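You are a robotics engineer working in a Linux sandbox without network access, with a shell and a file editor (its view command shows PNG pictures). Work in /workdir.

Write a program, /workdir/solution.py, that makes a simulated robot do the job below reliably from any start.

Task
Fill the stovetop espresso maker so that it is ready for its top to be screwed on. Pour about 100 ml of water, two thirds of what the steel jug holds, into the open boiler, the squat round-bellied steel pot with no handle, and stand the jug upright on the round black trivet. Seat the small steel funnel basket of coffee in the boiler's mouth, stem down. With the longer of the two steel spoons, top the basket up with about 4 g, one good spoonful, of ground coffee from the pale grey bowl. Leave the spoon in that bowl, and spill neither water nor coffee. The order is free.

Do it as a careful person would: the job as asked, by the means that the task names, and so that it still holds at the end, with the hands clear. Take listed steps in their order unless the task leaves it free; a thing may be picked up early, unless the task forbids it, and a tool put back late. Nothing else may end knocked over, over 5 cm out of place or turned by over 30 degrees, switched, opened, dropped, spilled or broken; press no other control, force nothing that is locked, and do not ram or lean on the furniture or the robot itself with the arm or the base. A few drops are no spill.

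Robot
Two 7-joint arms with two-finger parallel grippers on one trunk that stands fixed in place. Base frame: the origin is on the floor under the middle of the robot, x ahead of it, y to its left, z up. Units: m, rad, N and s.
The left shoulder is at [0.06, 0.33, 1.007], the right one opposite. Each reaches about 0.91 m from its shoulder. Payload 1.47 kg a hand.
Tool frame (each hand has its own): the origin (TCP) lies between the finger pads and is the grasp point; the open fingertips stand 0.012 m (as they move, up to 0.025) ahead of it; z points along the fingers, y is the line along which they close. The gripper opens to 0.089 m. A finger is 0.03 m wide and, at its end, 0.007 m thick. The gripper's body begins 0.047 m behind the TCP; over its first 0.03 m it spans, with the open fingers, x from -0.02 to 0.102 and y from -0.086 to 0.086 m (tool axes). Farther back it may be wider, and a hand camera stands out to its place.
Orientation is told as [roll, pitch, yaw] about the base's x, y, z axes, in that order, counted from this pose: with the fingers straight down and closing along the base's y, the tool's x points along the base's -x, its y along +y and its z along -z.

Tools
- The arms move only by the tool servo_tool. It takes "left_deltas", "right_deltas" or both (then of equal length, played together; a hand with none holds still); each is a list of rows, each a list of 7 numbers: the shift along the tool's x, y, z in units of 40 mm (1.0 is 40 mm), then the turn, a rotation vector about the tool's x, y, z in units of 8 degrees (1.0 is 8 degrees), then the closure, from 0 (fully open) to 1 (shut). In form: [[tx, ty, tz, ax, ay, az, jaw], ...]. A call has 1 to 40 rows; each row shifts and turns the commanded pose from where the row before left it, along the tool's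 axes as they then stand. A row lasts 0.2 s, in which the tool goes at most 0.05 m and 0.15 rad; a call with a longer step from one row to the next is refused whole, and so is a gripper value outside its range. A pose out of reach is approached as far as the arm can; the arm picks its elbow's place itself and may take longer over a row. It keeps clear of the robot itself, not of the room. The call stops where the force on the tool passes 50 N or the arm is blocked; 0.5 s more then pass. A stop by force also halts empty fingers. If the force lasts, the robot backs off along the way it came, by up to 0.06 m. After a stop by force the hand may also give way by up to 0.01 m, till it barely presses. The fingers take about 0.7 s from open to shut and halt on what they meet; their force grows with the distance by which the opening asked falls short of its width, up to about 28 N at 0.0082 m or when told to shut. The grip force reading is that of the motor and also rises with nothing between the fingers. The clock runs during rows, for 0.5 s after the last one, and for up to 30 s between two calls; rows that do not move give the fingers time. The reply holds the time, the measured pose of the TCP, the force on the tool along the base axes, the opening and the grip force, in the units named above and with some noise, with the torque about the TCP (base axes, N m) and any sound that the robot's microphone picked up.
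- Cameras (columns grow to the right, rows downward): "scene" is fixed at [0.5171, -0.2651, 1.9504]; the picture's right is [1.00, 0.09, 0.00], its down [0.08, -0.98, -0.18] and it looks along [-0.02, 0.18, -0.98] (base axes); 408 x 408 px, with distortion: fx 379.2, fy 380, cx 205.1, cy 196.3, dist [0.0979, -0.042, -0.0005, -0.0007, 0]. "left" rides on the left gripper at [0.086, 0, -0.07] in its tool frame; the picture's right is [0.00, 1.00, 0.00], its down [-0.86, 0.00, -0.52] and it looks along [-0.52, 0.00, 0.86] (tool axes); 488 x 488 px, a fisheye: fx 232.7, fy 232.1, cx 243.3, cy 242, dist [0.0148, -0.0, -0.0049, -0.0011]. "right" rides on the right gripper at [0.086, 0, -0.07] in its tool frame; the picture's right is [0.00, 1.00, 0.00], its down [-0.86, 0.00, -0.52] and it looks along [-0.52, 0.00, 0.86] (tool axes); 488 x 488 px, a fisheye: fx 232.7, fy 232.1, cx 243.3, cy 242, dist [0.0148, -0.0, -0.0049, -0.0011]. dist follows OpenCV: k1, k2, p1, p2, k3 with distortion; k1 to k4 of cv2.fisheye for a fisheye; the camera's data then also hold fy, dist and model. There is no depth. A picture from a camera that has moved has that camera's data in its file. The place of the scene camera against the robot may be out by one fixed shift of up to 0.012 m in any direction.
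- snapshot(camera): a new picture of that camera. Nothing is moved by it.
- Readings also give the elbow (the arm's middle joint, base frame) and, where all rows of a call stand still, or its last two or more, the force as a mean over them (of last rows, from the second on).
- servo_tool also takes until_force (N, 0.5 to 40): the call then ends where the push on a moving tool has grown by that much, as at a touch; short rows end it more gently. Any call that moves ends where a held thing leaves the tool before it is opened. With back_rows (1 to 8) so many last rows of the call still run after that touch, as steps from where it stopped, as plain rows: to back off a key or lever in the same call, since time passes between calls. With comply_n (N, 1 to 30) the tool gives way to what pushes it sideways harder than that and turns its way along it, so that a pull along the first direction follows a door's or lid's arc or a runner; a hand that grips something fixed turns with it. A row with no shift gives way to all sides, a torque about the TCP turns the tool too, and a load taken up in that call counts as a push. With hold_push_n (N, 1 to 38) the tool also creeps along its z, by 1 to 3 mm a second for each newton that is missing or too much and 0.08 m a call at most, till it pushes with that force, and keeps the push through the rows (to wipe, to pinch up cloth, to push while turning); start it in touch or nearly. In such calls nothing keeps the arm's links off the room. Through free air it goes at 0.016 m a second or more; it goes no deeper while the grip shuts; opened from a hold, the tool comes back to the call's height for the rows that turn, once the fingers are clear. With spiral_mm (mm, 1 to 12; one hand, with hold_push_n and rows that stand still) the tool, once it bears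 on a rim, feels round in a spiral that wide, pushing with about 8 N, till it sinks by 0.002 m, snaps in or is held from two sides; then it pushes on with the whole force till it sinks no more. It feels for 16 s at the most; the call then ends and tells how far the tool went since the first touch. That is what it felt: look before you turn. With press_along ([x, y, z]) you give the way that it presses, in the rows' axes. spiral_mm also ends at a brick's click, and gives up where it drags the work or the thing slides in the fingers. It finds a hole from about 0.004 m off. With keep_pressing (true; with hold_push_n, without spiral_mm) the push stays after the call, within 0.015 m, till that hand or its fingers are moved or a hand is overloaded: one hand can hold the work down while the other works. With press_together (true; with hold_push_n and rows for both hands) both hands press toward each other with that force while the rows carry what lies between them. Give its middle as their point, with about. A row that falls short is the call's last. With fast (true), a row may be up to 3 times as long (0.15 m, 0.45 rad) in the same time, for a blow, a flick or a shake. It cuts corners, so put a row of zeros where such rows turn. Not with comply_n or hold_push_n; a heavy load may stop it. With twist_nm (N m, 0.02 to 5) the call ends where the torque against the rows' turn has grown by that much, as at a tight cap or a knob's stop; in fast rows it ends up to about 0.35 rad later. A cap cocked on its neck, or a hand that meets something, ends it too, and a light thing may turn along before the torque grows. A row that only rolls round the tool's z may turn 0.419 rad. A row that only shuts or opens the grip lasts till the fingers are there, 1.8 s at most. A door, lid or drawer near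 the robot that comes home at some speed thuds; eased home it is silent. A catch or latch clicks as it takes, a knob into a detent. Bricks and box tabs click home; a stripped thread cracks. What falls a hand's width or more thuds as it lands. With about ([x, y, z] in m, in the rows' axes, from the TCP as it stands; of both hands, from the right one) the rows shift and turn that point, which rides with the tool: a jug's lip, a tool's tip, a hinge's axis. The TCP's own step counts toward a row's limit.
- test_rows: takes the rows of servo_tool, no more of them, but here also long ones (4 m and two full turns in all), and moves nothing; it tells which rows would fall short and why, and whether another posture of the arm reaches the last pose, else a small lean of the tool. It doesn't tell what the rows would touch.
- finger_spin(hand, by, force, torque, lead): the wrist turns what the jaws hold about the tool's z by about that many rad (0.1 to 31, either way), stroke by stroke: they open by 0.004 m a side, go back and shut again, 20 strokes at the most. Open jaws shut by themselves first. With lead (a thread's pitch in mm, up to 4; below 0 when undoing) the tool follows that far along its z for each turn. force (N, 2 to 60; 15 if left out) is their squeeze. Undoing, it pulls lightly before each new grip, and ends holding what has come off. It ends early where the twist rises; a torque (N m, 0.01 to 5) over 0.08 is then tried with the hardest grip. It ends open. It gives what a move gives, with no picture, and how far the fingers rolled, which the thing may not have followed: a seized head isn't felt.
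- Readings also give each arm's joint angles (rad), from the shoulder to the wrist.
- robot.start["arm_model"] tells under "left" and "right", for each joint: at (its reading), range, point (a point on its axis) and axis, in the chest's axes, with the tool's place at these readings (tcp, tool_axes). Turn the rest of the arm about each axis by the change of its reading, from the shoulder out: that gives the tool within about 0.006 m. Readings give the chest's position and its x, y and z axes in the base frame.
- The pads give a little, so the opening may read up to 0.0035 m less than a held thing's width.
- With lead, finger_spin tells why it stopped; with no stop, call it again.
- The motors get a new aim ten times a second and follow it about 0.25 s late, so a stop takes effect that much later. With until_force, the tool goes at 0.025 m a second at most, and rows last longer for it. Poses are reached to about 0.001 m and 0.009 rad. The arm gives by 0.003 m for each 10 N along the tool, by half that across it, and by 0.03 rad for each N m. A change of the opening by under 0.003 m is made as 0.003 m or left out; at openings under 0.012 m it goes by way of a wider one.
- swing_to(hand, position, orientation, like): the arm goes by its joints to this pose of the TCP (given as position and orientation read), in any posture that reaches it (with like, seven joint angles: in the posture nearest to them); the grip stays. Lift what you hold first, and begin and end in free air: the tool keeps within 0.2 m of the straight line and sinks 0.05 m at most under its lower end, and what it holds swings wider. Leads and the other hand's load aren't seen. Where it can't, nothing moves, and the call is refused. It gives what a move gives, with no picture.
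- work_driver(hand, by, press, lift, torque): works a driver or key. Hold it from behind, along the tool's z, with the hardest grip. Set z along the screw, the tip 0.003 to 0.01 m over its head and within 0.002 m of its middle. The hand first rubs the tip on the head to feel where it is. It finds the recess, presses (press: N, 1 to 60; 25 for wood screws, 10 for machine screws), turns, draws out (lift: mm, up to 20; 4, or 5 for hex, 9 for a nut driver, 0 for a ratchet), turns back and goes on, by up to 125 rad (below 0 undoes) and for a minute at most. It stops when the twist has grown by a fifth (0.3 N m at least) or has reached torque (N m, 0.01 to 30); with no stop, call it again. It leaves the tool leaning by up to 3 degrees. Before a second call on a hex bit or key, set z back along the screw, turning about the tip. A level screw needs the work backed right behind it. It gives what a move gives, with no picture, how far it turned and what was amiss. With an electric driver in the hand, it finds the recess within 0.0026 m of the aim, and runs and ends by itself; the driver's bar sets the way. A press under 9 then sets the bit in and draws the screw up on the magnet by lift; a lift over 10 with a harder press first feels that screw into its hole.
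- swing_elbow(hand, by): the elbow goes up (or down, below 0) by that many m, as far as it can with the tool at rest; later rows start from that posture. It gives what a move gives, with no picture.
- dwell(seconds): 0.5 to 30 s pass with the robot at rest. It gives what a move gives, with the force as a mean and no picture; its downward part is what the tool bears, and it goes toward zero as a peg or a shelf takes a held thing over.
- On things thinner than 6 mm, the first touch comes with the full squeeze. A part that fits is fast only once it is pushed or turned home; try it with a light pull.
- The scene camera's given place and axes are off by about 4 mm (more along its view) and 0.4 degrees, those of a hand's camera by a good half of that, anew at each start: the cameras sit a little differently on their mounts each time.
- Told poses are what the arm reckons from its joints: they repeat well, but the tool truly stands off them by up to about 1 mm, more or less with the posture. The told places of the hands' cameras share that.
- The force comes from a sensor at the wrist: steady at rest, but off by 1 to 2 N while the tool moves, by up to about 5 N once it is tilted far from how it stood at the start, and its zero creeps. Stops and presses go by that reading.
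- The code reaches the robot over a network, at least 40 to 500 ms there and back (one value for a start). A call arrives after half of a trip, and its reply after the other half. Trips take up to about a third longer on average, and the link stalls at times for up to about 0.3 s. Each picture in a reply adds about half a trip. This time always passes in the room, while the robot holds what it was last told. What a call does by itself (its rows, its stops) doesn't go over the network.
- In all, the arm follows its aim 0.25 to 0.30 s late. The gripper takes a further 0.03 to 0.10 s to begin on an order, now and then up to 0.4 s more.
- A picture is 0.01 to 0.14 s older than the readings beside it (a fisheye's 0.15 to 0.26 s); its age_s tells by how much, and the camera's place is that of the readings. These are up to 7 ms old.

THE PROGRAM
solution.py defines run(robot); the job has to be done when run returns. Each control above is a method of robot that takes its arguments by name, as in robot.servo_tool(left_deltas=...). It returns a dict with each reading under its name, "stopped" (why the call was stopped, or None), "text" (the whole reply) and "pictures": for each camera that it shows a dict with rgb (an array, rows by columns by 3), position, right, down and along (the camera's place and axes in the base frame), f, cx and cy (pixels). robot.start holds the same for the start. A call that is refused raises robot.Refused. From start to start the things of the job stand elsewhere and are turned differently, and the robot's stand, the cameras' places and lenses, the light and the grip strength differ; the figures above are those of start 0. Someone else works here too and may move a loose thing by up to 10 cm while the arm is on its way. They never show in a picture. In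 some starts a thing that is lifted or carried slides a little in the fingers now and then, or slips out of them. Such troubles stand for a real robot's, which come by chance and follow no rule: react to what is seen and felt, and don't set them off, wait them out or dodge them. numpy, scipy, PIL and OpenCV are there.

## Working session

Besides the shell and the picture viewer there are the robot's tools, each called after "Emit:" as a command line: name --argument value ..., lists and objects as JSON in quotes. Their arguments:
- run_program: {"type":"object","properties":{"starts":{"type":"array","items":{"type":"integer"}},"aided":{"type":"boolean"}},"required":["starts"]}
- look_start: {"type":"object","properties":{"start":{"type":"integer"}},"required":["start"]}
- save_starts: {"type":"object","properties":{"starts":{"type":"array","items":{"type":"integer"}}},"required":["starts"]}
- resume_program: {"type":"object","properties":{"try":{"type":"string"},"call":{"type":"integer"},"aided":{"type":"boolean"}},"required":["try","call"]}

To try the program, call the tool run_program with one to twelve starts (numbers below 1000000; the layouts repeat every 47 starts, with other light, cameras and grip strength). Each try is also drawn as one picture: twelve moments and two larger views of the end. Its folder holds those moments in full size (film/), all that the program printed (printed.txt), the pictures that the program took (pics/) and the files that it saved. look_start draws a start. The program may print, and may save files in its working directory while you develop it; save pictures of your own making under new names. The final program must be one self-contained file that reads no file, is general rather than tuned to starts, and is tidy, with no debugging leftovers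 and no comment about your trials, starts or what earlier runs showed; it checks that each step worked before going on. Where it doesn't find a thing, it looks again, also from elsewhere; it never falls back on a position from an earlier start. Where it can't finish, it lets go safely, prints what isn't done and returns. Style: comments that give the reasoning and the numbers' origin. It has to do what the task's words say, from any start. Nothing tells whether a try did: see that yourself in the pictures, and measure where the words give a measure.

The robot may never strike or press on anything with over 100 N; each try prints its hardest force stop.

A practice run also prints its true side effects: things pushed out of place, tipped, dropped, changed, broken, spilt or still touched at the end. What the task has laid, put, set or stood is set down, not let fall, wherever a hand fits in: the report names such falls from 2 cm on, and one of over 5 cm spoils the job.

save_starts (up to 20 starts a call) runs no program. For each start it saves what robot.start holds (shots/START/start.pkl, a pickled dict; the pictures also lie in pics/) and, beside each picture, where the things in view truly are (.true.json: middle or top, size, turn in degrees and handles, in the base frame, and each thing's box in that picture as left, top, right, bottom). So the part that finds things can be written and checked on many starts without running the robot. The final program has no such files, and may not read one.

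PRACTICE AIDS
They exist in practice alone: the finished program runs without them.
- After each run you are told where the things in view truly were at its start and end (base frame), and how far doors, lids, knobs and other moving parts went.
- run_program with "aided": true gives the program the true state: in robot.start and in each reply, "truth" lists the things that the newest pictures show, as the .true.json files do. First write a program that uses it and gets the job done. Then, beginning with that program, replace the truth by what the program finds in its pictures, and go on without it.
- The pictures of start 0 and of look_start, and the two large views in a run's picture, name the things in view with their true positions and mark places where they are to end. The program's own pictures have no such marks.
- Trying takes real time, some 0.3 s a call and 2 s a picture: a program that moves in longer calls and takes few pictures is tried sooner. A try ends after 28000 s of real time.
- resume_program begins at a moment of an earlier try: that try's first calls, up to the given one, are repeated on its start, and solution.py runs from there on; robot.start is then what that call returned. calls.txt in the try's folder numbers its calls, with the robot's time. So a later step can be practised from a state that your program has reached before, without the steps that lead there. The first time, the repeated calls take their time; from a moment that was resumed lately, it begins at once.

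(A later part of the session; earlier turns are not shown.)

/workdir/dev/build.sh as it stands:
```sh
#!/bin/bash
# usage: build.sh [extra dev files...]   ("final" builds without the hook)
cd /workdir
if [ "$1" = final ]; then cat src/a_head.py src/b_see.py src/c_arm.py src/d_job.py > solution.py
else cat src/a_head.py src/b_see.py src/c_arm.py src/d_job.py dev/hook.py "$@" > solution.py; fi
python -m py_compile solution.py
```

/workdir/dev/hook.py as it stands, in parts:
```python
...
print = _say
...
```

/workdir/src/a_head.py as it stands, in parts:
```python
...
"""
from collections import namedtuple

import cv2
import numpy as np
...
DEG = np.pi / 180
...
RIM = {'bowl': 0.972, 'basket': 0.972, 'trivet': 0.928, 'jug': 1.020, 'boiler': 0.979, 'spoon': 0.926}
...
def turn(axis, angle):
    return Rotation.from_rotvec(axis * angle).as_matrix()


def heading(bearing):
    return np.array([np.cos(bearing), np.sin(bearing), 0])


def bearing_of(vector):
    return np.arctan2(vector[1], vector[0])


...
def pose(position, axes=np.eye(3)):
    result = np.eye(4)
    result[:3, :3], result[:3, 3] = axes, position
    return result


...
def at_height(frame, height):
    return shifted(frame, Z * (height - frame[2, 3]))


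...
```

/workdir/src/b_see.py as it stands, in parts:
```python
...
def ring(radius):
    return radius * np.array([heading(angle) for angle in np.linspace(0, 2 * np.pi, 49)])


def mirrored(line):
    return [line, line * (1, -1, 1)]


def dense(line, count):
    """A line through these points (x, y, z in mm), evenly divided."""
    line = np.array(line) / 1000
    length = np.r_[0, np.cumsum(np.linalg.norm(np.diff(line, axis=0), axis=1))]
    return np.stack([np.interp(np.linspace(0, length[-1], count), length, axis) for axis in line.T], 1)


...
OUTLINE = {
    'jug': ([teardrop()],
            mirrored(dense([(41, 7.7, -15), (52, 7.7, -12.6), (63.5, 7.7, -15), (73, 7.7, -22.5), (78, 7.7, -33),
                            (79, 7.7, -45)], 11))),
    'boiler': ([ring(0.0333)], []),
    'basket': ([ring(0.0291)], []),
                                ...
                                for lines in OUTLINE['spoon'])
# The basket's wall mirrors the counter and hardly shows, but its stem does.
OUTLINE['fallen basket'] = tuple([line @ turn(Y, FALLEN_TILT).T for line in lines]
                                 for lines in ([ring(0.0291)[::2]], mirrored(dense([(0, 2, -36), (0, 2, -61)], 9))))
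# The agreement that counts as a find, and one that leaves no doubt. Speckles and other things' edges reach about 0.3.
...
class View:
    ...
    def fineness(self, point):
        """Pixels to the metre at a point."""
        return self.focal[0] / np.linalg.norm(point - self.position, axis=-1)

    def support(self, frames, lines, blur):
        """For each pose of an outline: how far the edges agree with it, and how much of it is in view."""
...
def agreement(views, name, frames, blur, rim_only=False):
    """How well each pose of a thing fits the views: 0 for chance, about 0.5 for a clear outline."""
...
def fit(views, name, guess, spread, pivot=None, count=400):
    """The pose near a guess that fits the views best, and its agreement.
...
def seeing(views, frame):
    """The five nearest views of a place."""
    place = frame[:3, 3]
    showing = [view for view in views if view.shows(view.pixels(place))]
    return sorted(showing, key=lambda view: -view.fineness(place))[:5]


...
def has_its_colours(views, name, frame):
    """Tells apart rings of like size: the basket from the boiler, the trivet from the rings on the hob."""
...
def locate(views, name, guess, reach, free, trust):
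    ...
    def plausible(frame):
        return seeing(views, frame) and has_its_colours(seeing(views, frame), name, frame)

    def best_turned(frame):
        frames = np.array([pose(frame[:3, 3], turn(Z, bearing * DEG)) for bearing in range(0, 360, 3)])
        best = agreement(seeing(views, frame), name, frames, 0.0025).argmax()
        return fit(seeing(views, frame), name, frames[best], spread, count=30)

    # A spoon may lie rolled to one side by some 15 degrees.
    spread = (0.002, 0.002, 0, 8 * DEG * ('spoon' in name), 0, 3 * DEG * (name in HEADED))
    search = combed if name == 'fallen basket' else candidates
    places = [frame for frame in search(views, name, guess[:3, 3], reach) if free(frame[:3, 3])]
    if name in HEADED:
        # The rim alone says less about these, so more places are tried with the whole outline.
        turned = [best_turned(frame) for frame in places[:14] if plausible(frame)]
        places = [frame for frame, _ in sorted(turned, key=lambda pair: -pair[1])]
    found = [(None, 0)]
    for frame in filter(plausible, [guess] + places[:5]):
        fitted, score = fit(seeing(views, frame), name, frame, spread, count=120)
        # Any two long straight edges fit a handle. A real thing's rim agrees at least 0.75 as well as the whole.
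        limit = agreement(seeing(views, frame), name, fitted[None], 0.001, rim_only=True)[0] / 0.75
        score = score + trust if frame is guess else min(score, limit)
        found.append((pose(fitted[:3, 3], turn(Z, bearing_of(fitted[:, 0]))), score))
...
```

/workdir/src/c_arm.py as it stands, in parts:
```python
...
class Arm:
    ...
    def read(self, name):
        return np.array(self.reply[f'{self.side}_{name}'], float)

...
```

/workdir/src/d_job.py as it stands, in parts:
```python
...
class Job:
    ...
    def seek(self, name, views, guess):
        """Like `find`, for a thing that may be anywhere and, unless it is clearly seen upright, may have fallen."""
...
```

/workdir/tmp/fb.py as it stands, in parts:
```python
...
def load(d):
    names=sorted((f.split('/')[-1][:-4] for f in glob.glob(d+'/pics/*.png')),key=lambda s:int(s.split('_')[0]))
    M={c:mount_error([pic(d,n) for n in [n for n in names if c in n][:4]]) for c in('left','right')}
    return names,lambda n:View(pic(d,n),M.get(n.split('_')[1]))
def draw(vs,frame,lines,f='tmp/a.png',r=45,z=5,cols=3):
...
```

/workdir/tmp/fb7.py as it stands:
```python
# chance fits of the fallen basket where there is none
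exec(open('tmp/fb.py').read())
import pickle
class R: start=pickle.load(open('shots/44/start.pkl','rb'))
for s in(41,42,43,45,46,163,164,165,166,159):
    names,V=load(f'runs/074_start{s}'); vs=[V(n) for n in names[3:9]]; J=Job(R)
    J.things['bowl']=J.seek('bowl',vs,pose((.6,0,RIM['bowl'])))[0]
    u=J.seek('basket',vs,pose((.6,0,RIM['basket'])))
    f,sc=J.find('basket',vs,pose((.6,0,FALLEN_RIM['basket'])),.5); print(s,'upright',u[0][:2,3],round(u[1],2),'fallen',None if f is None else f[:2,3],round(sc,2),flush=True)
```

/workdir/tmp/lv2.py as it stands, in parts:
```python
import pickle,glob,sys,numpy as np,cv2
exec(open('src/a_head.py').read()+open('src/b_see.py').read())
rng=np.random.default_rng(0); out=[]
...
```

Emit:
run_program --starts '[44,5,6,13,14,16]' --aided true

```text
start 44: the program ran to its end; ended at 128 s after 80 calls; force stops 0; side effects: none; picture: runs/076_start44/film.png
truly, at the start (base frame, m): steel milk jug middle [0.427, -0.233, 0.965], turned 7.0 degrees; espresso maker boiler middle [0.542, -0.08, 0.944], turned -79.0 degrees; trivet top [0.674, -0.314, 0.928], turned 38.0 degrees; coffee funnel basket middle [0.343, 0.366, 0.931], turned 165.0 degrees; moka pot top [0.542, -0.08, 0.914], turned -79.0 degrees; spoon middle [0.714, -0.058, 0.921], turned 89.0 degrees; cereal bowl middle [0.684, 0.281, 0.942], turned -96.0 degrees
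truly, at the end (base frame, m): steel milk jug middle [0.427, -0.233, 0.965], turned 7.0 degrees; espresso maker boiler middle [0.542, -0.08, 0.944], turned -79.0 degrees; trivet top [0.674, -0.314, 0.928], turned 38.0 degrees; coffee funnel basket middle [0.542, -0.08, 0.948], turned 66.0 degrees; spoon middle [0.714, -0.058, 0.921], turned 89.0 degrees; cereal bowl middle [0.684, 0.281, 0.942], turned -96.0 degrees
truly, parts that move: espresso maker lid turns from 0 (shut) to 108 (open) degrees: -0 at the start, -0 to -0 on the way, -0 at the end

start 5: the program ran to its end; ended at 816 s after 410 calls; force stops 0; side effects: spilled 8 ml or g; something was spilt; picture: runs/076_start5/film.png
truly, at the start (base frame, m): steel milk jug middle [0.448, -0.283, 0.965], turned 119.0 degrees; espresso maker boiler middle [0.56, 0.072, 0.944], turned -131.0 degrees; trivet top [0.667, -0.31, 0.928], turned -1.0 degrees; coffee funnel basket middle [0.565, 0.241, 0.941], turned -151.0 degrees; moka pot top [0.56, 0.072, 0.914], turned -131.0 degrees; spoon middle [0.8, -0.078, 0.921], turned -72.0 degrees; cereal bowl middle [0.767, 0.263, 0.942], turned 7.0 degrees; trivet middle [0.667, -0.31, 0.919], turned -1.0 degrees
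truly, at the end (base frame, m): steel milk jug middle [0.448, -0.283, 0.965], turned 119.0 degrees; espresso maker boiler middle [0.56, 0.072, 0.944], turned -131.0 degrees; trivet top [0.667, -0.31, 0.928], turned -1.0 degrees; coffee funnel basket middle [0.538, 0.215, 0.938], turned -180.0 degrees; moka pot top [0.56, 0.072, 0.914], turned -131.0 degrees; spoon middle [0.8, -0.078, 0.921], turned -72.0 degrees; cereal bowl middle [0.767, 0.263, 0.942], turned 7.0 degrees
truly, parts that move: oven mode dial turns from 0 (shut) to 270 (open) degrees: 0 at the start, 0 to 0 on the way, 0 at the end; espresso maker lid turns from 0 (shut) to 108 (open) degrees: -0 at the start, -0 to -0 on the way, -0 at the end

start 6: the program ran to its end; ended at 746 s after 404 calls; force stops 0; side effects: spilled 8 ml or g; something was spilt; picture: runs/076_start6/film.png
truly, at the start (base frame, m): steel milk jug middle [0.335, -0.065, 0.965], turned 179.0 degrees; espresso maker boiler middle [0.376, 0.193, 0.944], turned 136.0 degrees; trivet top [0.614, -0.385, 0.928], turned -77.0 degrees; coffee funnel basket middle [0.345, 0.362, 0.941], turned 173.0 degrees; moka pot top [0.376, 0.193, 0.914], turned 136.0 degrees; spoon middle [0.624, -0.06, 0.921], turned 19.0 degrees; cereal bowl middle [0.664, 0.22, 0.942], turned -153.0 degrees
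truly, at the end (base frame, m): steel milk jug middle [0.335, -0.065, 0.965], turned 179.0 degrees; espresso maker boiler middle [0.376, 0.193, 0.944], turned 136.0 degrees; trivet top [0.614, -0.385, 0.928], turned -77.0 degrees; coffee funnel basket middle [0.382, 0.367, 0.938], turned 145.0 degrees; moka pot top [0.376, 0.193, 0.914], turned 136.0 degrees; spoon middle [0.624, -0.06, 0.921], turned 19.0 degrees; cereal bowl middle [0.664, 0.22, 0.942], turned -153.0 degrees; espresso cup middle [0.595, 0.63, 0.938], turned 150.0 degrees; sponge middle [0.61, -0.58, 0.926]; trivet middle [0.614, -0.385, 0.919], turned -77.0 degrees
truly, parts that move: espresso maker lid turns from 0 (shut) to 108 (open) degrees: -0 at the start, -0 to -0 on the way, -0 at the end; swing-top jar clasp turns from 0 (shut) to 75 (open) degrees: 33 at the start, 33 to 33 on the way, 33 at the end

start 13: the program ran to its end; ended at 835 s after 404 calls; force stops 0; side effects: spilled 8 ml or g; something was spilt; picture: runs/076_start13/film.png
truly, at the start (base frame, m): steel milk jug middle [0.359, -0.131, 0.965], turned 136.0 degrees; espresso maker boiler middle [0.396, 0.11, 0.944], turned 15.0 degrees; trivet top [0.607, -0.369, 0.928], turned -64.0 degrees; coffee funnel basket middle [0.408, 0.353, 0.941], turned -62.0 degrees; moka pot top [0.396, 0.11, 0.914], turned 15.0 degrees; spoon middle [0.655, -0.13, 0.921], turned 104.0 degrees; cereal bowl middle [0.616, 0.194, 0.942], turned -100.0 degrees
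truly, at the end (base frame, m): steel milk jug middle [0.359, -0.131, 0.965], turned 136.0 degrees; espresso maker boiler middle [0.396, 0.11, 0.944], turned 15.0 degrees; trivet top [0.607, -0.369, 0.928], turned -64.0 degrees; coffee funnel basket middle [0.397, 0.33, 0.931], turned -48.0 degrees; moka pot top [0.396, 0.11, 0.914], turned 15.0 degrees; spoon middle [0.655, -0.13, 0.921], turned 104.0 degrees; cereal bowl middle [0.616, 0.194, 0.942], turned -100.0 degrees; espresso cup middle [0.595, 0.63, 0.938], turned 150.0 degrees; sponge middle [0.61, -0.58, 0.926]; trivet middle [0.607, -0.369, 0.919], turned -64.0 degrees
truly, parts that move: espresso maker lid turns from 0 (shut) to 108 (open) degrees: -0 at the start, -0 to -0 on the way, -0 at the end; swing-top jar clasp turns from 0 (shut) to 75 (open) degrees: 33 at the start, 33 to 33 on the way, 33 at the end

start 14: the program ran to its end; ended at 779 s after 415 calls; force stops 0; side effects: spilled 6 ml or g; something was spilt; picture: runs/076_start14/film.png
truly, at the start (base frame, m): steel milk jug middle [0.375, 0.072, 0.965], turned -26.0 degrees; espresso maker boiler middle [0.461, 0.305, 0.944], turned 10.0 degrees; trivet top [0.608, -0.321, 0.928], turned 78.0 degrees; coffee funnel basket middle [0.541, 0.186, 0.941], turned -1.0 degrees; moka pot top [0.461, 0.305, 0.914], turned 10.0 degrees; spoon middle [0.77, -0.013, 0.921], turned 4.0 degrees; cereal bowl middle [0.681, 0.282, 0.942], turned -138.0 degrees
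truly, at the end (base frame, m): steel milk jug middle [0.375, 0.072, 0.965], turned -26.0 degrees; espresso maker boiler middle [0.461, 0.305, 0.944], turned 10.0 degrees; trivet top [0.608, -0.321, 0.928], turned 78.0 degrees; coffee funnel basket middle [0.536, 0.162, 0.931], turned -16.0 degrees; moka pot top [0.461, 0.305, 0.914], turned 10.0 degrees; spoon middle [0.77, -0.013, 0.921], turned 4.0 degrees; cereal bowl middle [0.681, 0.282, 0.942], turned -138.0 degrees
truly, parts that move: espresso maker lid turns from 0 (shut) to 108 (open) degrees: -0 at the start, -0 to -0 on the way, -0 at the end; swing-top jar lid turns from 0 (shut) to 192 (open) degrees: 192 at the start, 192 to 192 on the way, 192 at the end; cloth cupboard drawer slides from 0 (shut) to 475 (open) mm: 0 at the start, 0 to 0 on the way, 0 at the end

start 16: the program ran to its end; ended at 718 s after 406 calls; force stops 0; side effects: spilled 7 ml or g; something was spilt; picture: runs/076_start16/film.png
truly, at the start (base frame, m): steel milk jug middle [0.345, -0.155, 0.965], turned -12.0 degrees; espresso maker boiler middle [0.336, 0.097, 0.944], turned -179.0 degrees; trivet top [0.562, -0.252, 0.928], turned -122.0 degrees; coffee funnel basket middle [0.395, 0.309, 0.941], turned -65.0 degrees; moka pot top [0.336, 0.097, 0.914], turned -179.0 degrees; spoon middle [0.609, 0.014, 0.921], turned -8.0 degrees; cereal bowl middle [0.646, 0.235, 0.942], turned 112.0 degrees
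truly, at the end (base frame, m): steel milk jug middle [0.345, -0.155, 0.965], turned -12.0 degrees; espresso maker boiler middle [0.336, 0.097, 0.944], turned -179.0 degrees; trivet top [0.562, -0.252, 0.928], turned -122.0 degrees; coffee funnel basket middle [0.402, 0.272, 0.938], turned -37.0 degrees; moka pot top [0.336, 0.097, 0.914], turned -179.0 degrees; spoon middle [0.609, 0.014, 0.921], turned -8.0 degrees; cereal bowl middle [0.646, 0.235, 0.942], turned 112.0 degrees; sponge middle [0.61, -0.48, 0.926]
truly, parts that move: espresso maker lid turns from 0 (shut) to 108 (open) degrees: -0 at the start, -0 to -0 on the way, -0 at the end; cloth cupboard drawer slides from 0 (shut) to 475 (open) mm: 0 at the start, 0 to 0 on the way, 0 at the end
```

```bash
cd /workdir; cat runs/076_start44/out.txt; for s in 5 6 13 14 16; do grep -E "push|truth|basket" runs/076_start$s/out.txt | head -6 | cut -c1-220; done
```

```text
  find 22 _run_module_as_main/survey/tour bowl err 2.5,0.9 (0.58)
  find 22 _run_module_as_main/survey/tour basket NONE (0.00)
  find 22 _run_module_as_main/survey/tour basket err 14.5,21.8 (0.44)
  find 22 _run_module_as_main/survey/tour trivet err -1.7,2.6 (0.59)
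  find 22 _run_module_as_main/survey/tour jug err -1.2,1.0 0.1d (0.48)
  find 22 _run_module_as_main/survey/tour boiler err -1.3,-0.6 (0.48)
  find 22 _run_module_as_main/survey/tour spoon err -0.5,-1.0 -0.3d (0.44)
[22 t=16] survey (107s real)
   plan take the basket: cost 0.70 q [-0.4 -0.2 -0.   1.8  0.2  1.9  0.6] -> [-0.4 -0.3 -0.   2.4  0.2  1.4  0.5]
  find 27 lodge_basket/lift_basket/approach basket err 15.3,21.8 moved 0.9 (0.44)
  find 29 lodge_basket/lift_basket/approach basket err 14.9,22.0 moved 0.4 (0.57)
  find 31 lodge_basket/lift_basket/approach basket err 14.9,21.1 moved 0.8 (0.65)
   [35 t=64.2] stopped: stopped in row 1 (left hand): the held thing left the tool; the commanded pose is now the measured one
  inspect 39 lodge_basket/deliver/inspect basket (0.63) change 1.2mm 1.8d gap 0.0672 err [-1.1  4.5 -1.4] tilt 58.2/57
   plan bring the basket: cost 0.16 q [-0.4 -0.3 -0.   2.4  0.2  1.4  0.6] -> [ 0.3  0.1  0.4  1.9  0.3  0.5 -0.5]
  inspect 43 lodge_basket/deliver/inspect basket (0.55) change 3.9mm 6.5d gap 0.0669 err [-1.2  5.1 -7.1] tilt 6.4/9
  find 43 lodge_basket/deliver/inspect boiler err -0.5,-1.8 moved 1.4 (0.61)
  inspect 45 seat_basket/lodge_basket/inspect basket (0.58) change 1.2mm 2.9d gap 0.0669 err [-2.6  4.3 -8.8] tilt 2.8/12
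[50 t=89] lodge_basket (109s real)
   plan look at the basket: cost 0.09 q [ 0.6  0.1  0.   1.6  0.2  1.  -0.5] -> [ 0.6 -0.2 -0.   2.2  0.3  0.8 -0.7]
basket 0.71 25.1 [ 0.5374 -0.077   0.995 ]
   plan straighten the basket: cost 0.10 q [ 0.7  0.2 -0.   1.5 -0.   1.   0. ] -> [ 0.7  0.6 -0.   1.2  0.   1.4  0. ]
[70 t=116] straighten (35s real)
   plan look at the basket: cost 0.06 q [ 0.6  0.1  0.   1.6  0.2  1.  -0.5] -> [ 0.6 -0.2 -0.   2.2  0.3  0.8 -0.7]
basket 0.58 0.3 [ 0.5416 -0.0801  0.981 ]
[77 t=123] seat_basket (168s real)  find 22 _run_module_as_main/survey/tour basket err 0.2,-0.9 (0.69)
push 234.08996296595436
   plan push: cost 0.08 q [ 0.1  0.3 -0.   1.2 -0.   1.7  1.1] -> [ 0.1  0.1  0.   1.8 -0.   1.2  1.2]
truth {'name': 'coffee funnel basket', 'centre': [0.538, 0.215, 0.938], 'size': [0.068, 0.068, 0.063], 'yaw': -180.0, 'tilt': 80, 'foot_top_z': [0.893, 0.982]}
  find 52 _run_module_as_main/survey/tour basket NONE (0.00)
  find 52 _run_module_as_main/survey/tour basket NONE (0.00)
  find 22 _run_module_as_main/survey/tour basket err -0.8,0.0 (0.65)
push 28.38372940885165
   plan push: cost 0.56 q [-1.2 -1.   0.5  2.1  0.4  1.9 -0.2] -> [-1.2 -1.1  0.8  2.5  0.6  1.5 -0.3]
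truth {'name': 'coffee funnel basket', 'centre': [0.382, 0.367, 0.938], 'size': [0.068, 0.068, 0.063], 'yaw': 145.0, 'tilt': 80, 'foot_top_z': [0.893, 0.982]}
  find 52 _run_module_as_main/survey/tour basket NONE (0.00)
  find 52 _run_module_as_main/survey/tour basket err 236.2,-123.6 (0.29)
  find 22 _run_module_as_main/survey/tour basket err 0.3,0.5 (0.55)
push 252.66956329929877
   plan push: cost 0.05 q [-0.2 -0.3 -0.   1.9 -0.   1.6  0.8] -> [-0.2 -0.4  0.1  2.4  0.   1.2  0.9]
truth {'name': 'coffee funnel basket', 'centre': [0.397, 0.33, 0.931], 'size': [0.068, 0.068, 0.063], 'yaw': -48.0, 'tilt': 57, 'foot_top_z': [0.875, 0.988]}
  find 52 _run_module_as_main/survey/tour basket err -14.2,-34.9 (0.23)
  find 52 _run_module_as_main/survey/tour basket err -12.5,-24.8 (0.20)
  find 22 _run_module_as_main/survey/tour basket err -0.1,-1.3 (0.66)
push 254.6927564077074
   plan push: cost 0.07 q [ 0.2  0.1 -0.   1.4  0.   1.6 -0.3] -> [ 0.2  0.1  0.   1.9 -0.   1.2 -0.2]
truth {'name': 'coffee funnel basket', 'centre': [0.536, 0.162, 0.931], 'size': [0.068, 0.068, 0.063], 'yaw': -16.0, 'tilt': 57, 'foot_top_z': [0.881, 0.981]}
  find 52 _run_module_as_main/survey/tour basket NONE (0.00)
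  find 52 _run_module_as_main/survey/tour basket NONE (0.00)
  find 22 _run_module_as_main/survey/tour basket err 0.8,-0.5 (0.65)
push 292.2122007705548
   plan push: cost 0.13 q [-0.1 -0.5 -0.   2.  -0.   1.6  1.5] -> [-0.1 -0.5  0.1  2.4  0.   1.2  1.6]
truth {'name': 'coffee funnel basket', 'centre': [0.402, 0.272, 0.938], 'size': [0.068, 0.068, 0.063], 'yaw': -37.0, 'tilt': 80, 'foot_top_z': [0.893, 0.982]}
  find 52 _run_module_as_main/survey/tour basket NONE (0.00)
  find 52 _run_module_as_main/survey/tour basket NONE (0.00)
```

View /workdir/runs/076_start44/film.png

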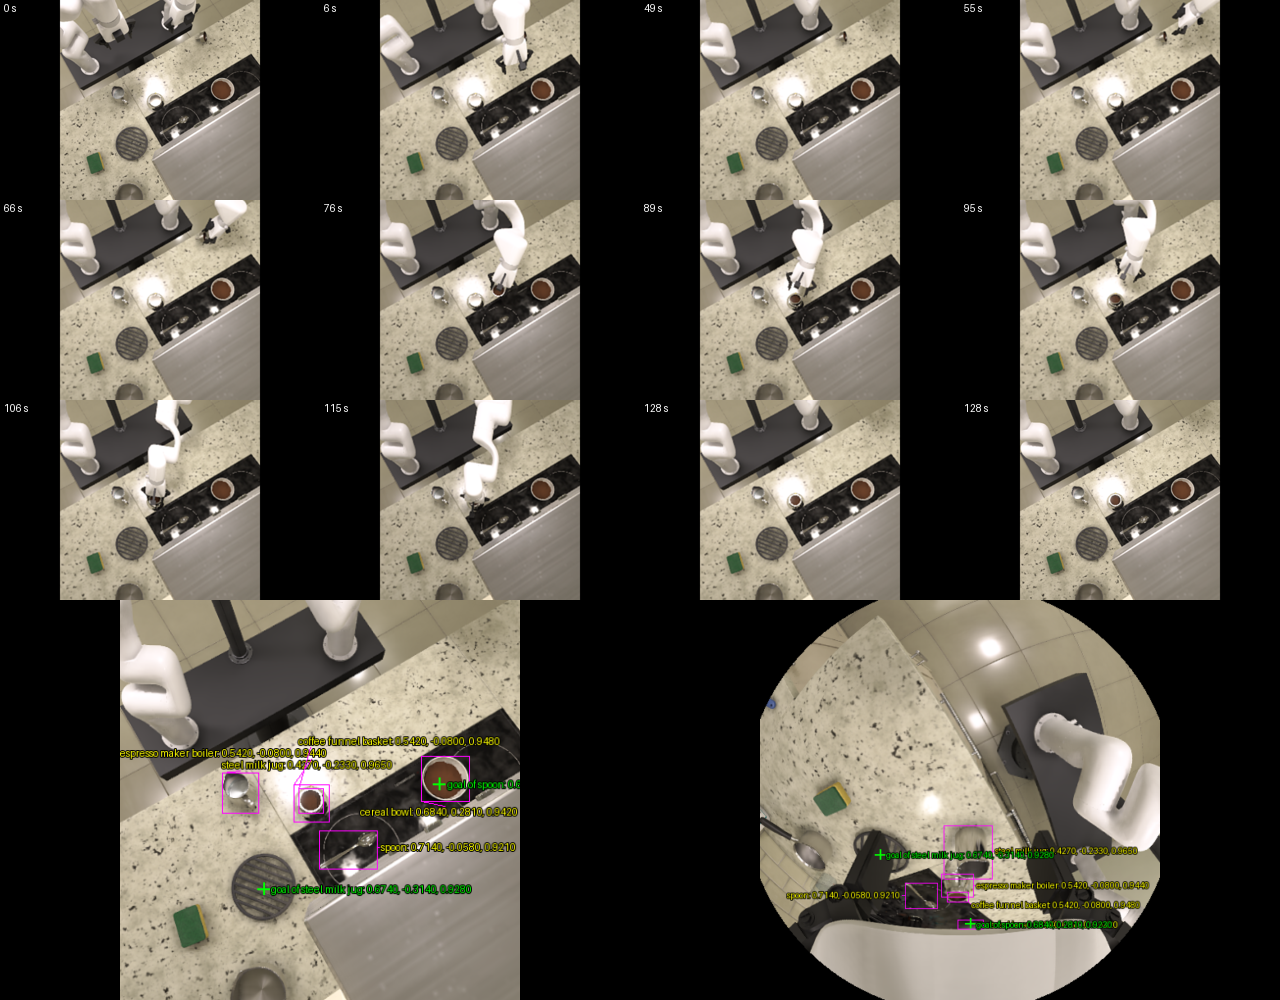

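```bash
cd /workdir; cat runs/076_start44/calls.txt | sed -n 30,52p | cut -c1-200; python - <<'E'
import cv2,glob,numpy as np
d='runs/076_start44/pics/'
fs=sorted(glob.glob(d+'*.png')); print([f.split('/')[-1] for f in fs])
fs=[f for f in fs if 27<=int(f.split('/')[-1][:3])<=57][:6]
ims=[cv2.imread(f) for f in fs]
cv2.imwrite('tmp/a.png',np.vstack([np.hstack(ims[:3]),np.hstack(ims[3:])]))
E
for s in 13 14; do grep -E "find.*basket" runs/076_start$s/out.txt | head -8 | cut -c1-220; done
```

```text
30 56.8 s servo_tool
31 56.8 s snapshot
32 60.6 s servo_tool
33 62.4 s servo_tool
34 63.6 s servo_tool
35 64.2 s servo_tool
36 65.0 s servo_tool
37 66.3 s servo_tool
38 67.1 s servo_tool
39 67.2 s snapshot
40 67.6 s test_rows
41 70.2 s servo_tool
42 76.4 s servo_tool
43 76.4 s snapshot
44 79.8 s servo_tool
45 79.9 s snapshot
46 82.1 s servo_tool
47 85.0 s servo_tool
48 85.8 s servo_tool
49 86.8 s servo_tool
50 89.2 s servo_tool
51 90.8 s servo_tool
52 91.8 s servo_tool
['000_left.png', '000_right.png', '000_scene.png', '005_left.png', '009_left.png', '012_left.png', '018_right.png', '021_right.png', '024_right.png', '030_left.png', '033_left.png', '035_left.png', '045_left.png', '050_left.png', '052_left.png', '064_left.png', '067_left.png', '089_left.png', '091_left.png']
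  find 22 _run_module_as_main/survey/tour basket err 0.3,0.5 (0.55)
  find 52 _run_module_as_main/survey/tour basket err -14.2,-34.9 (0.23)
  find 52 _run_module_as_main/survey/tour basket err -12.5,-24.8 (0.20)
  find 74 _run_module_as_main/survey/tour basket err -2.6,-23.2 (0.23)
  find 74 _run_module_as_main/survey/tour basket err -12.2,-25.2 (0.29)
  find 96 _run_module_as_main/survey/tour basket err -15.0,-34.4 (0.21)
  find 96 _run_module_as_main/survey/tour basket err -12.2,-23.8 (0.21)
  find 101 lodge_basket/lift_basket/approach basket NONE (0.00)
  find 22 _run_module_as_main/survey/tour basket err -0.1,-1.3 (0.66)
  find 52 _run_module_as_main/survey/tour basket NONE (0.00)
  find 52 _run_module_as_main/survey/tour basket NONE (0.00)
  find 74 _run_module_as_main/survey/tour basket err -8.1,-18.9 (0.23)
  find 74 _run_module_as_main/survey/tour basket err 103.2,88.2 (0.27)
  find 96 _run_module_as_main/survey/tour basket err -8.3,-18.4 (0.23)
  find 96 _run_module_as_main/survey/tour basket err 104.1,87.7 (0.28)
  find 101 lodge_basket/lift_basket/approach basket err -1.2,-23.1 moved 46.2 (0.48)
```

View /workdir/tmp/a.png

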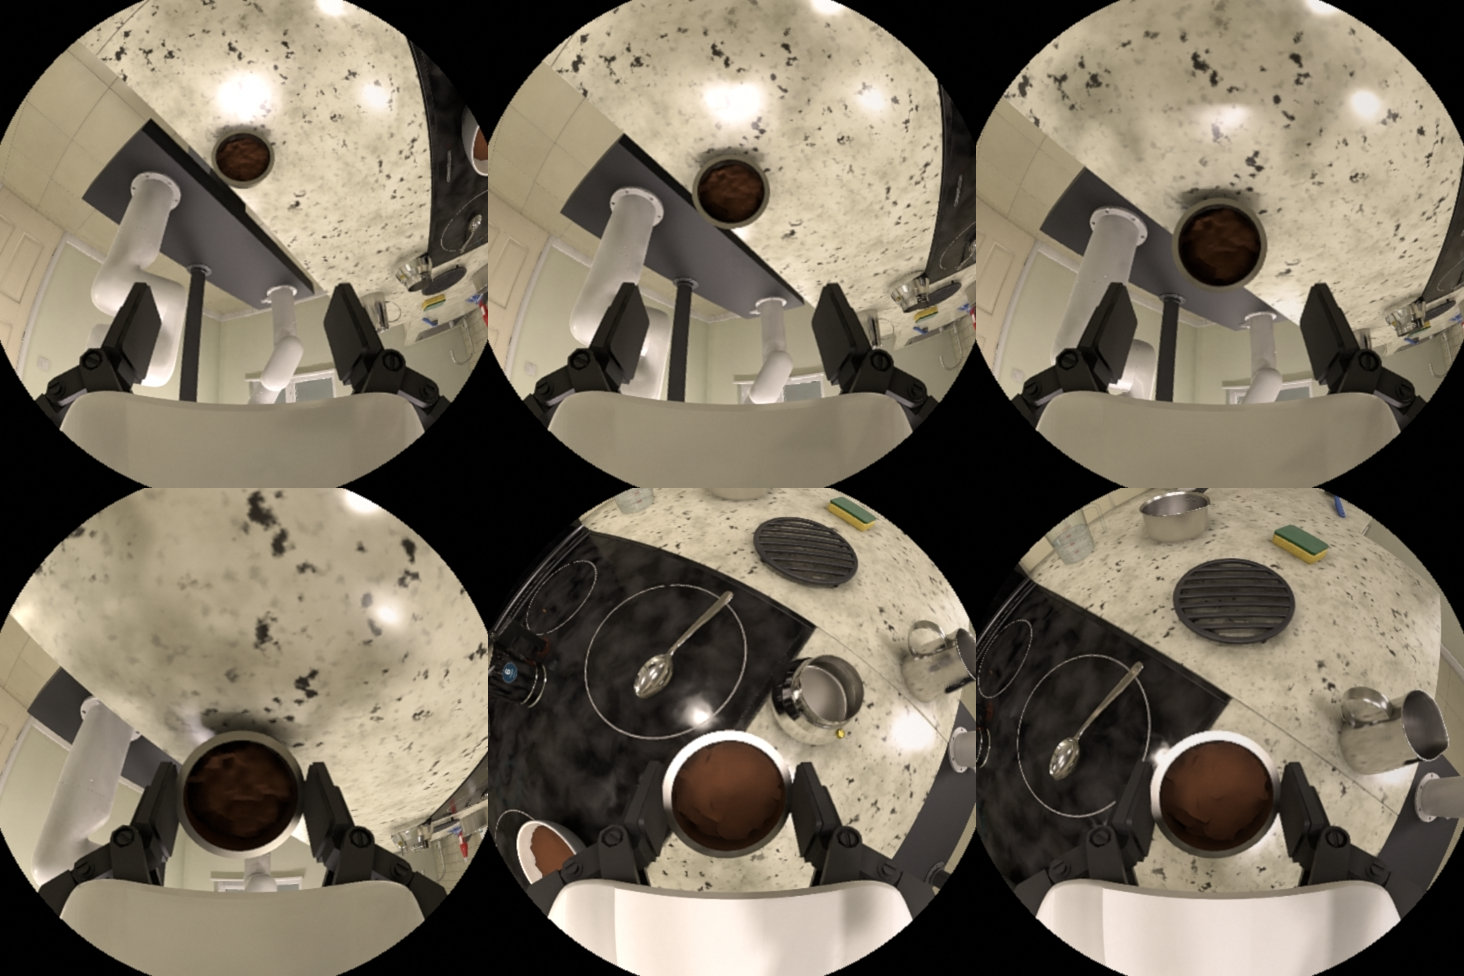

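```bash
cd /workdir; cat > tmp/fb9.py <<'E'
exec(open('tmp/fb.py').read())
out=[]
for s,c in((13,(.397,.33,.931)),(14,(.536,.162,.931))):
    names,V=load(f'runs/076_start{s}'); c=np.array(c); vs=[V(n) for n in names[9:15]]
    F=np.array([pose(at_height(pose(c+.0262*heading(b*DEG)),.9485)[:3,3],turn(Z,b*DEG)) for b in range(360)])
    sv=seeing(vs,pose(c)); f=F[agreement(sv,'fallen basket',F,.002).argmax()]; f,sc=fit(sv,'fallen basket',f,(.002,.002,0,0,0,3*DEG))
    print(s,f[:3,3],bearing_of(f[:,0])/DEG,sc,has_its_colours(sv,'fallen basket',f),[(round(v.fineness(c)),[v.support(f[None],l,.001)[0][0].round(2).item() for l in OUTLINE['fallen basket']]) for v in sv])
    draw(sv[:4],f,sum(OUTLINE['fallen basket'],[]),f'tmp/b{s}.png',r=40,z=4,cols=4); out.append(cv2.imread(f'tmp/b{s}.png'))
cv2.imwrite('tmp/a.png',np.vstack(out))
E
python -W ignore tmp/fb9.py
```

```text
13 [0.3851 0.3074 0.9485] -114.94632212789332 0.264270189372304 True [(772, [0.55, -0.11]), (690, [0.56, -0.35]), (526, [0.35, -0.05]), (384, [0.57, -0.23]), (371, [0.56, 0.16])]
14 [0.5258 0.1359 0.9485] -114.19252650091892 0.4198460710170744 True [(754, [0.53, 0.26]), (685, [0.6, 0.14]), (654, [0.6, 0.29]), (503, [0.52, -0.15]), (468, [0.51, 0.54])]
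```

View /workdir/tmp/a.png

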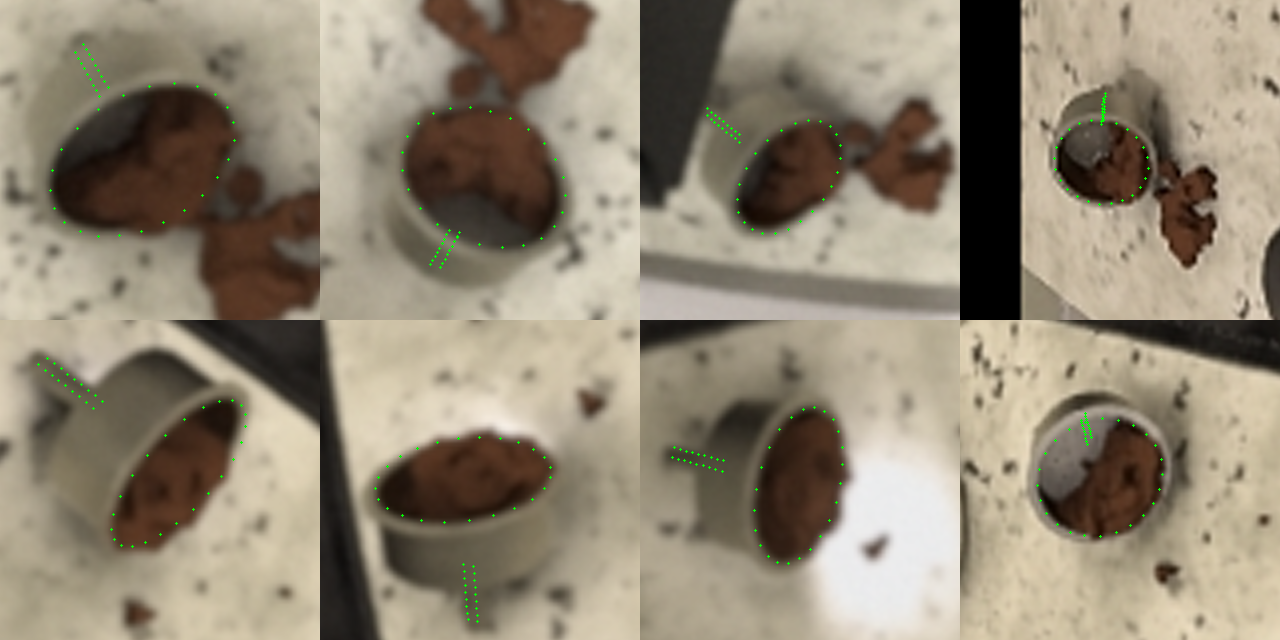

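```bash
cd /workdir; python - <<'E'
def sub(p,pairs):
    s=open(p).read()
    for a,b in pairs:
        assert s.count(a)==1,(p,a,s.count(a))
        s=s.replace(a,b)
    open(p,'w').write(s)
sub('src/b_see.py',[
("""# The basket's wall mirrors the counter and hardly shows, but its stem does.
""","""# The basket's wall is too like the counter to show. Its stem counts for a fifth, as the cup may hide it.
"""),
("([ring(0.0291)[::2]], mirrored(dense([(0, 2, -36), (0, 2, -61)], 9)))","([ring(0.0291)[::2]], mirrored(dense([(0, 2, -36), (0, 2, -61)], 4)))"),
("turned = [best_turned(frame) for frame in places[:14] if plausible(frame)]","turned = [best_turned(frame) for frame in islice(filter(plausible, places), 14)]"),
])
sub('src/a_head.py',[("from collections import namedtuple\n","from collections import namedtuple\nfrom itertools import islice\n")])
E
cat > tmp/fb10.py <<'E'
exec(open('tmp/fb.py').read())
import pickle
class R: start=pickle.load(open('shots/44/start.pkl','rb'))
for d,k in(('076_start13',9),('076_start13',15),('076_start14',9),('076_start14',15),('076_start5',9),('076_start6',9),('076_start16',9),('076_start44',3),('074_start44',3)):
    names,V=load('runs/'+d); vs=[V(n) for n in names[k:k+6]]; J=Job(R)
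    J.things['bowl']=J.seek('bowl',vs,pose((.6,0,RIM['bowl'])))[0]; t=time.time()
    f,s=J.seek('basket',vs,pose((.6,0,RIM['basket']))); print(d,None if f is None else (f[:3,3],round(bearing_of(f[:,0])/DEG,1)),round(s,2),f'{time.time()-t:.0f}s',flush=True)
E
(python -W ignore tmp/fb10.py > tmp/o0 & python -W ignore tmp/fb7.py > tmp/o1; wait); cat tmp/o0 tmp/o1
```

```text
076_start13 (array([0.385 , 0.3072, 0.9485]), np.float64(-112.8)) 0.4 8s
076_start13 (array([0.385 , 0.3071, 0.9485]), np.float64(-115.0)) 0.4 8s
076_start14 (array([0.5259, 0.1358, 0.9485]), np.float64(-113.3)) 0.49 8s
076_start14 (array([0.5258, 0.1353, 0.9485]), np.float64(-111.8)) 0.48 9s
076_start5 (array([0.5233, 0.2245, 0.9485]), np.float64(-83.6)) 0.14 9s
076_start6 (array([0.4337, 0.3857, 0.9485]), np.float64(68.2)) 0.23 8s
076_start16 (array([0.8515, 0.077 , 0.9485]), np.float64(-49.1)) 0.24 8s
076_start44 (array([0.3577, 0.3877, 0.9485]), np.float64(54.8)) 0.42 8s
074_start44 (array([0.3578, 0.3876, 0.9485]), np.float64(54.5)) 0.45 8s
41 upright [0.4373 0.2166] 0.68 fallen [0.4256 0.2169] 0.2
42 upright [0.5129 0.3704] 0.58 fallen [0.5179 0.3833] 0.28
43 upright [0.398  0.3551] 0.57 fallen [0.3976 0.3659] 0.23
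45 upright [0.4659 0.3053] 0.6 fallen [0.9479 0.3863] 0.18
46 upright [0.4155 0.0321] 0.55 fallen [0.409  0.0428] 0.21
163 upright [0.4364 0.0371] 0.58 fallen [0.4333 0.023 ] 0.19
164 upright [0.3805 0.3152] 0.65 fallen [0.3761 0.327 ] 0.23
165 upright [0.4884 0.4016] 0.55 fallen [0.4908 0.4184] 0.3
166 upright [0.3925 0.4187] 0.52 fallen [0.3906 0.4352] 0.31
159 upright [0.4491 0.4201] 0.48 fallen [0.4508 0.436 ] 0.26
```

```bash
cd /workdir; dev/build.sh final; awk 'length>120{print FILENAME": "FNR": "length}' src/*.py; diff <(cat dev/a_head_v11.py dev/b_see_v11.py dev/d_job_v11.py) <(cat src/a_head.py src/b_see.py src/d_job.py) | grep '^>' | head -150; python -m pyflakes solution.py 2>&1 | head
```

```text
> from itertools import islice
> # Fallen over, the spoon lies on its face. The basket lies on its stem and the edge of its cup;
> # its frame is then still level, with x toward its mouth.
> FALLEN_RIM = {'spoon': 0.913, 'basket': 0.9485}
> FALLEN_TILT = 56.5 * DEG
> HEADED = ('jug', 'spoon', 'fallen spoon', 'fallen basket')      # the others are round
>     'fallen basket': [(-0.012, 0.042, 0.028)],
> BULK['fallen spoon'] = BULK['spoon']
> def fallen(name, frame):
>     return name in FALLEN_RIM and frame[2, 3] < (RIM[name] + FALLEN_RIM[name]) / 2
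> 
> 
> def shape_of(name, frame):
>     return f'fallen {name}' if fallen(name, frame) else name
> 
> 
> OUTLINE['fallen spoon'] = tuple([line * (1, 1, -1) @ turn(Y, 3 * DEG).T for line in lines]
>                                 for lines in OUTLINE['spoon'])
> # The basket's wall is too like the counter to show. Its stem counts for a fifth, as the cup may hide it.
> OUTLINE['fallen basket'] = tuple([line @ turn(Y, FALLEN_TILT).T for line in lines]
>                                  for lines in ([ring(0.0291)[::2]], mirrored(dense([(0, 2, -36), (0, 2, -61)], 4))))
> # The agreement that counts as a find, and one that leaves no doubt. Speckles and other things' edges reach about 0.3.
> SURE, CLEAR = 0.36, 0.43
>     return [pose(place) for place in points[peaks][np.argsort(-scores[peaks])]]
> 
> 
> def seeing(views, frame):
>     """The five nearest views of a place."""
>     place = frame[:3, 3]
>     showing = [view for view in views if view.shows(view.pixels(place))]
>     return sorted(showing, key=lambda view: -view.fineness(place))[:5]
> 
> 
> def combed(views, name, middle, reach):
>     """Like `candidates`, for a rim that is not level: poses are tried on a grid, and each patch gives its best."""
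>     patch = np.array([pose(place, turn(Z, bearing * DEG))
>                       for place in sheet(np.eye(4), 0.035, 0.007).reshape(-1, 3) for bearing in range(0, 360, 15)])
>     found = []
>     for centre in map(pose, sheet(pose(middle), reach, 0.077).reshape(-1, 3)):
>         if seeing(views, centre):
>             scores = agreement(seeing(views, centre)[:3], name, centre @ patch, 0.003)
>             found.append((centre @ patch[scores.argmax()], scores.max()))
>     return [frame for frame, _ in sorted(found, key=lambda pair: -pair[1])]
>     if name == 'fallen basket':
>         # Its coffee shows only to a view from above or from the side of its mouth, and then only in part.
>         mouth = frame @ pose((0, 0, 0), turn(Y, FALLEN_TILT))
>         return any(is_coffee(view.colours(mouth, 0.02)).sum() > 4 for view in views)
>         return seeing(views, frame) and has_its_colours(seeing(views, frame), name, frame)
>         best = agreement(seeing(views, frame), name, frames, 0.0025).argmax()
>         return fit(seeing(views, frame), name, frames[best], spread, count=30)
>     search = combed if name == 'fallen basket' else candidates
>     places = [frame for frame in search(views, name, guess[:3, 3], reach) if free(frame[:3, 3])]
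>         turned = [best_turned(frame) for frame in islice(filter(plausible, places), 14)]
>         fitted, score = fit(seeing(views, frame), name, frame, spread, count=120)
>         limit = agreement(seeing(views, frame), name, fitted[None], 0.001, rim_only=True)[0] / 0.75
> # its flange lands on them. This is the hand's pose in the basket's frame.
> BASKET_GRIP = pose(-0.007 * Z, hand(0, 78 * DEG)) @ pose((-0.015, 0, -0.008))
> def as_gripped(basket, grip):
>     """The basket's frame for carrying: z along its axis, and x 50 degrees off the hand.
> 
>     So the first step of its path leaves the boiler in view beside it.
>     """
>     axis = basket[:3, :3] @ turn(Y, FALLEN_TILT * fallen('basket', basket)) @ Z
>     return pose(basket[:3, 3], np.column_stack([np.cross(axis, grip[:3, 1]), -grip[:3, 1], axis]) @ turn(Z, -50 * DEG))
>             for offset, radius, top in BULK[shape_of(name, thing)] if name not in touching else []:
>         # The basket may have lain on its side; it is stood up on the way, when it is clear of the counter.
>         lifted = self.overhead(arm, now if name == 'basket' else pose(now[:3, 3], first[:3, :3]), first[2, 3])
>         shape = 'basket' if name == 'boiler' and self.lodged else shape_of(name, guess)
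>     def seek(self, name, views, guess):
>         """Like `find`, for a thing that may be anywhere and, unless it is clearly seen upright, may have fallen."""
>         if name not in FALLEN_RIM:
>             return self.find(name, views, guess, 0.5)
>         fits = [self.find(name, views, at_height(guess, RIM[name]), 0.5)]
>         if fits[0][1] < CLEAR:
>             fits.append(self.find(name, views, at_height(guess, FALLEN_RIM[name]), 0.5))
>         return max(fits, key=lambda pair: pair[1])
> 
>                 frame, score = self.find(name, views, guess, 0.2) if self.known(name) else self.seek(name, views, guess)
>         if score < (CLEAR if elsewhere else SURE):
>         """Ways to take the basket that lead on to the boiler."""
>         if fallen('basket', basket):
>             # Both fingers have to be equally far from the counter. Its cup then leaves the hand only one
>             # lean; its flange allows others, but is the less sure hold.
>             lying = basket @ pose((0, 0, 0), turn(Y, FALLEN_TILT))
>             grips = [(0, lying @ BASKET_GRIP)]
>             grips += [(0.5, lying @ pose((0, 0, 0), hand(facing * DEG, lean * DEG)) @ pose((0.009 - FLANGE_TIPS) * Z))
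>                       for facing, lean in ((0, 20), (0, 35), (0, 50), (180, -10), (180, -25))]
>         else:
>             grips = [(0, pose(basket[:3, 3], turn(Z, bearing * DEG)) @ BASKET_GRIP) for bearing in range(0, 360, 15)]
>         for cost, grip in grips:
>             options.append(Option(cost, [at_height(before, SAFE_HEIGHT), before, grip]))
> 
>         def lodgings(plan):
>             in_hand = np.linalg.solve(plan.route[-1], as_gripped(basket, plan.route[-1]))
>             return self.deliveries(arm, 'basket', in_hand, LODGING, plan.angles[-1])
> 
>         return with_sequel(self.plans(arm, options, swing=True, touching=['basket']), lodgings)
>         self.things['basket'] = as_gripped(self.things['basket'], grip)
>         if not arm.feel(shifted(near, -0.056 * Z), 2):
>                 down = at_height(spoon, RIM['spoon']) @ shifted(grip, -0.018 * X * fallen('spoon', spoon))
>             wanted = [(0, self.spoon_grip(0, 62))] if fallen('spoon', spoon) else self.scooping_grips()
>             elif fallen('spoon', spoon):
python3.13: No module named pyflakes
```

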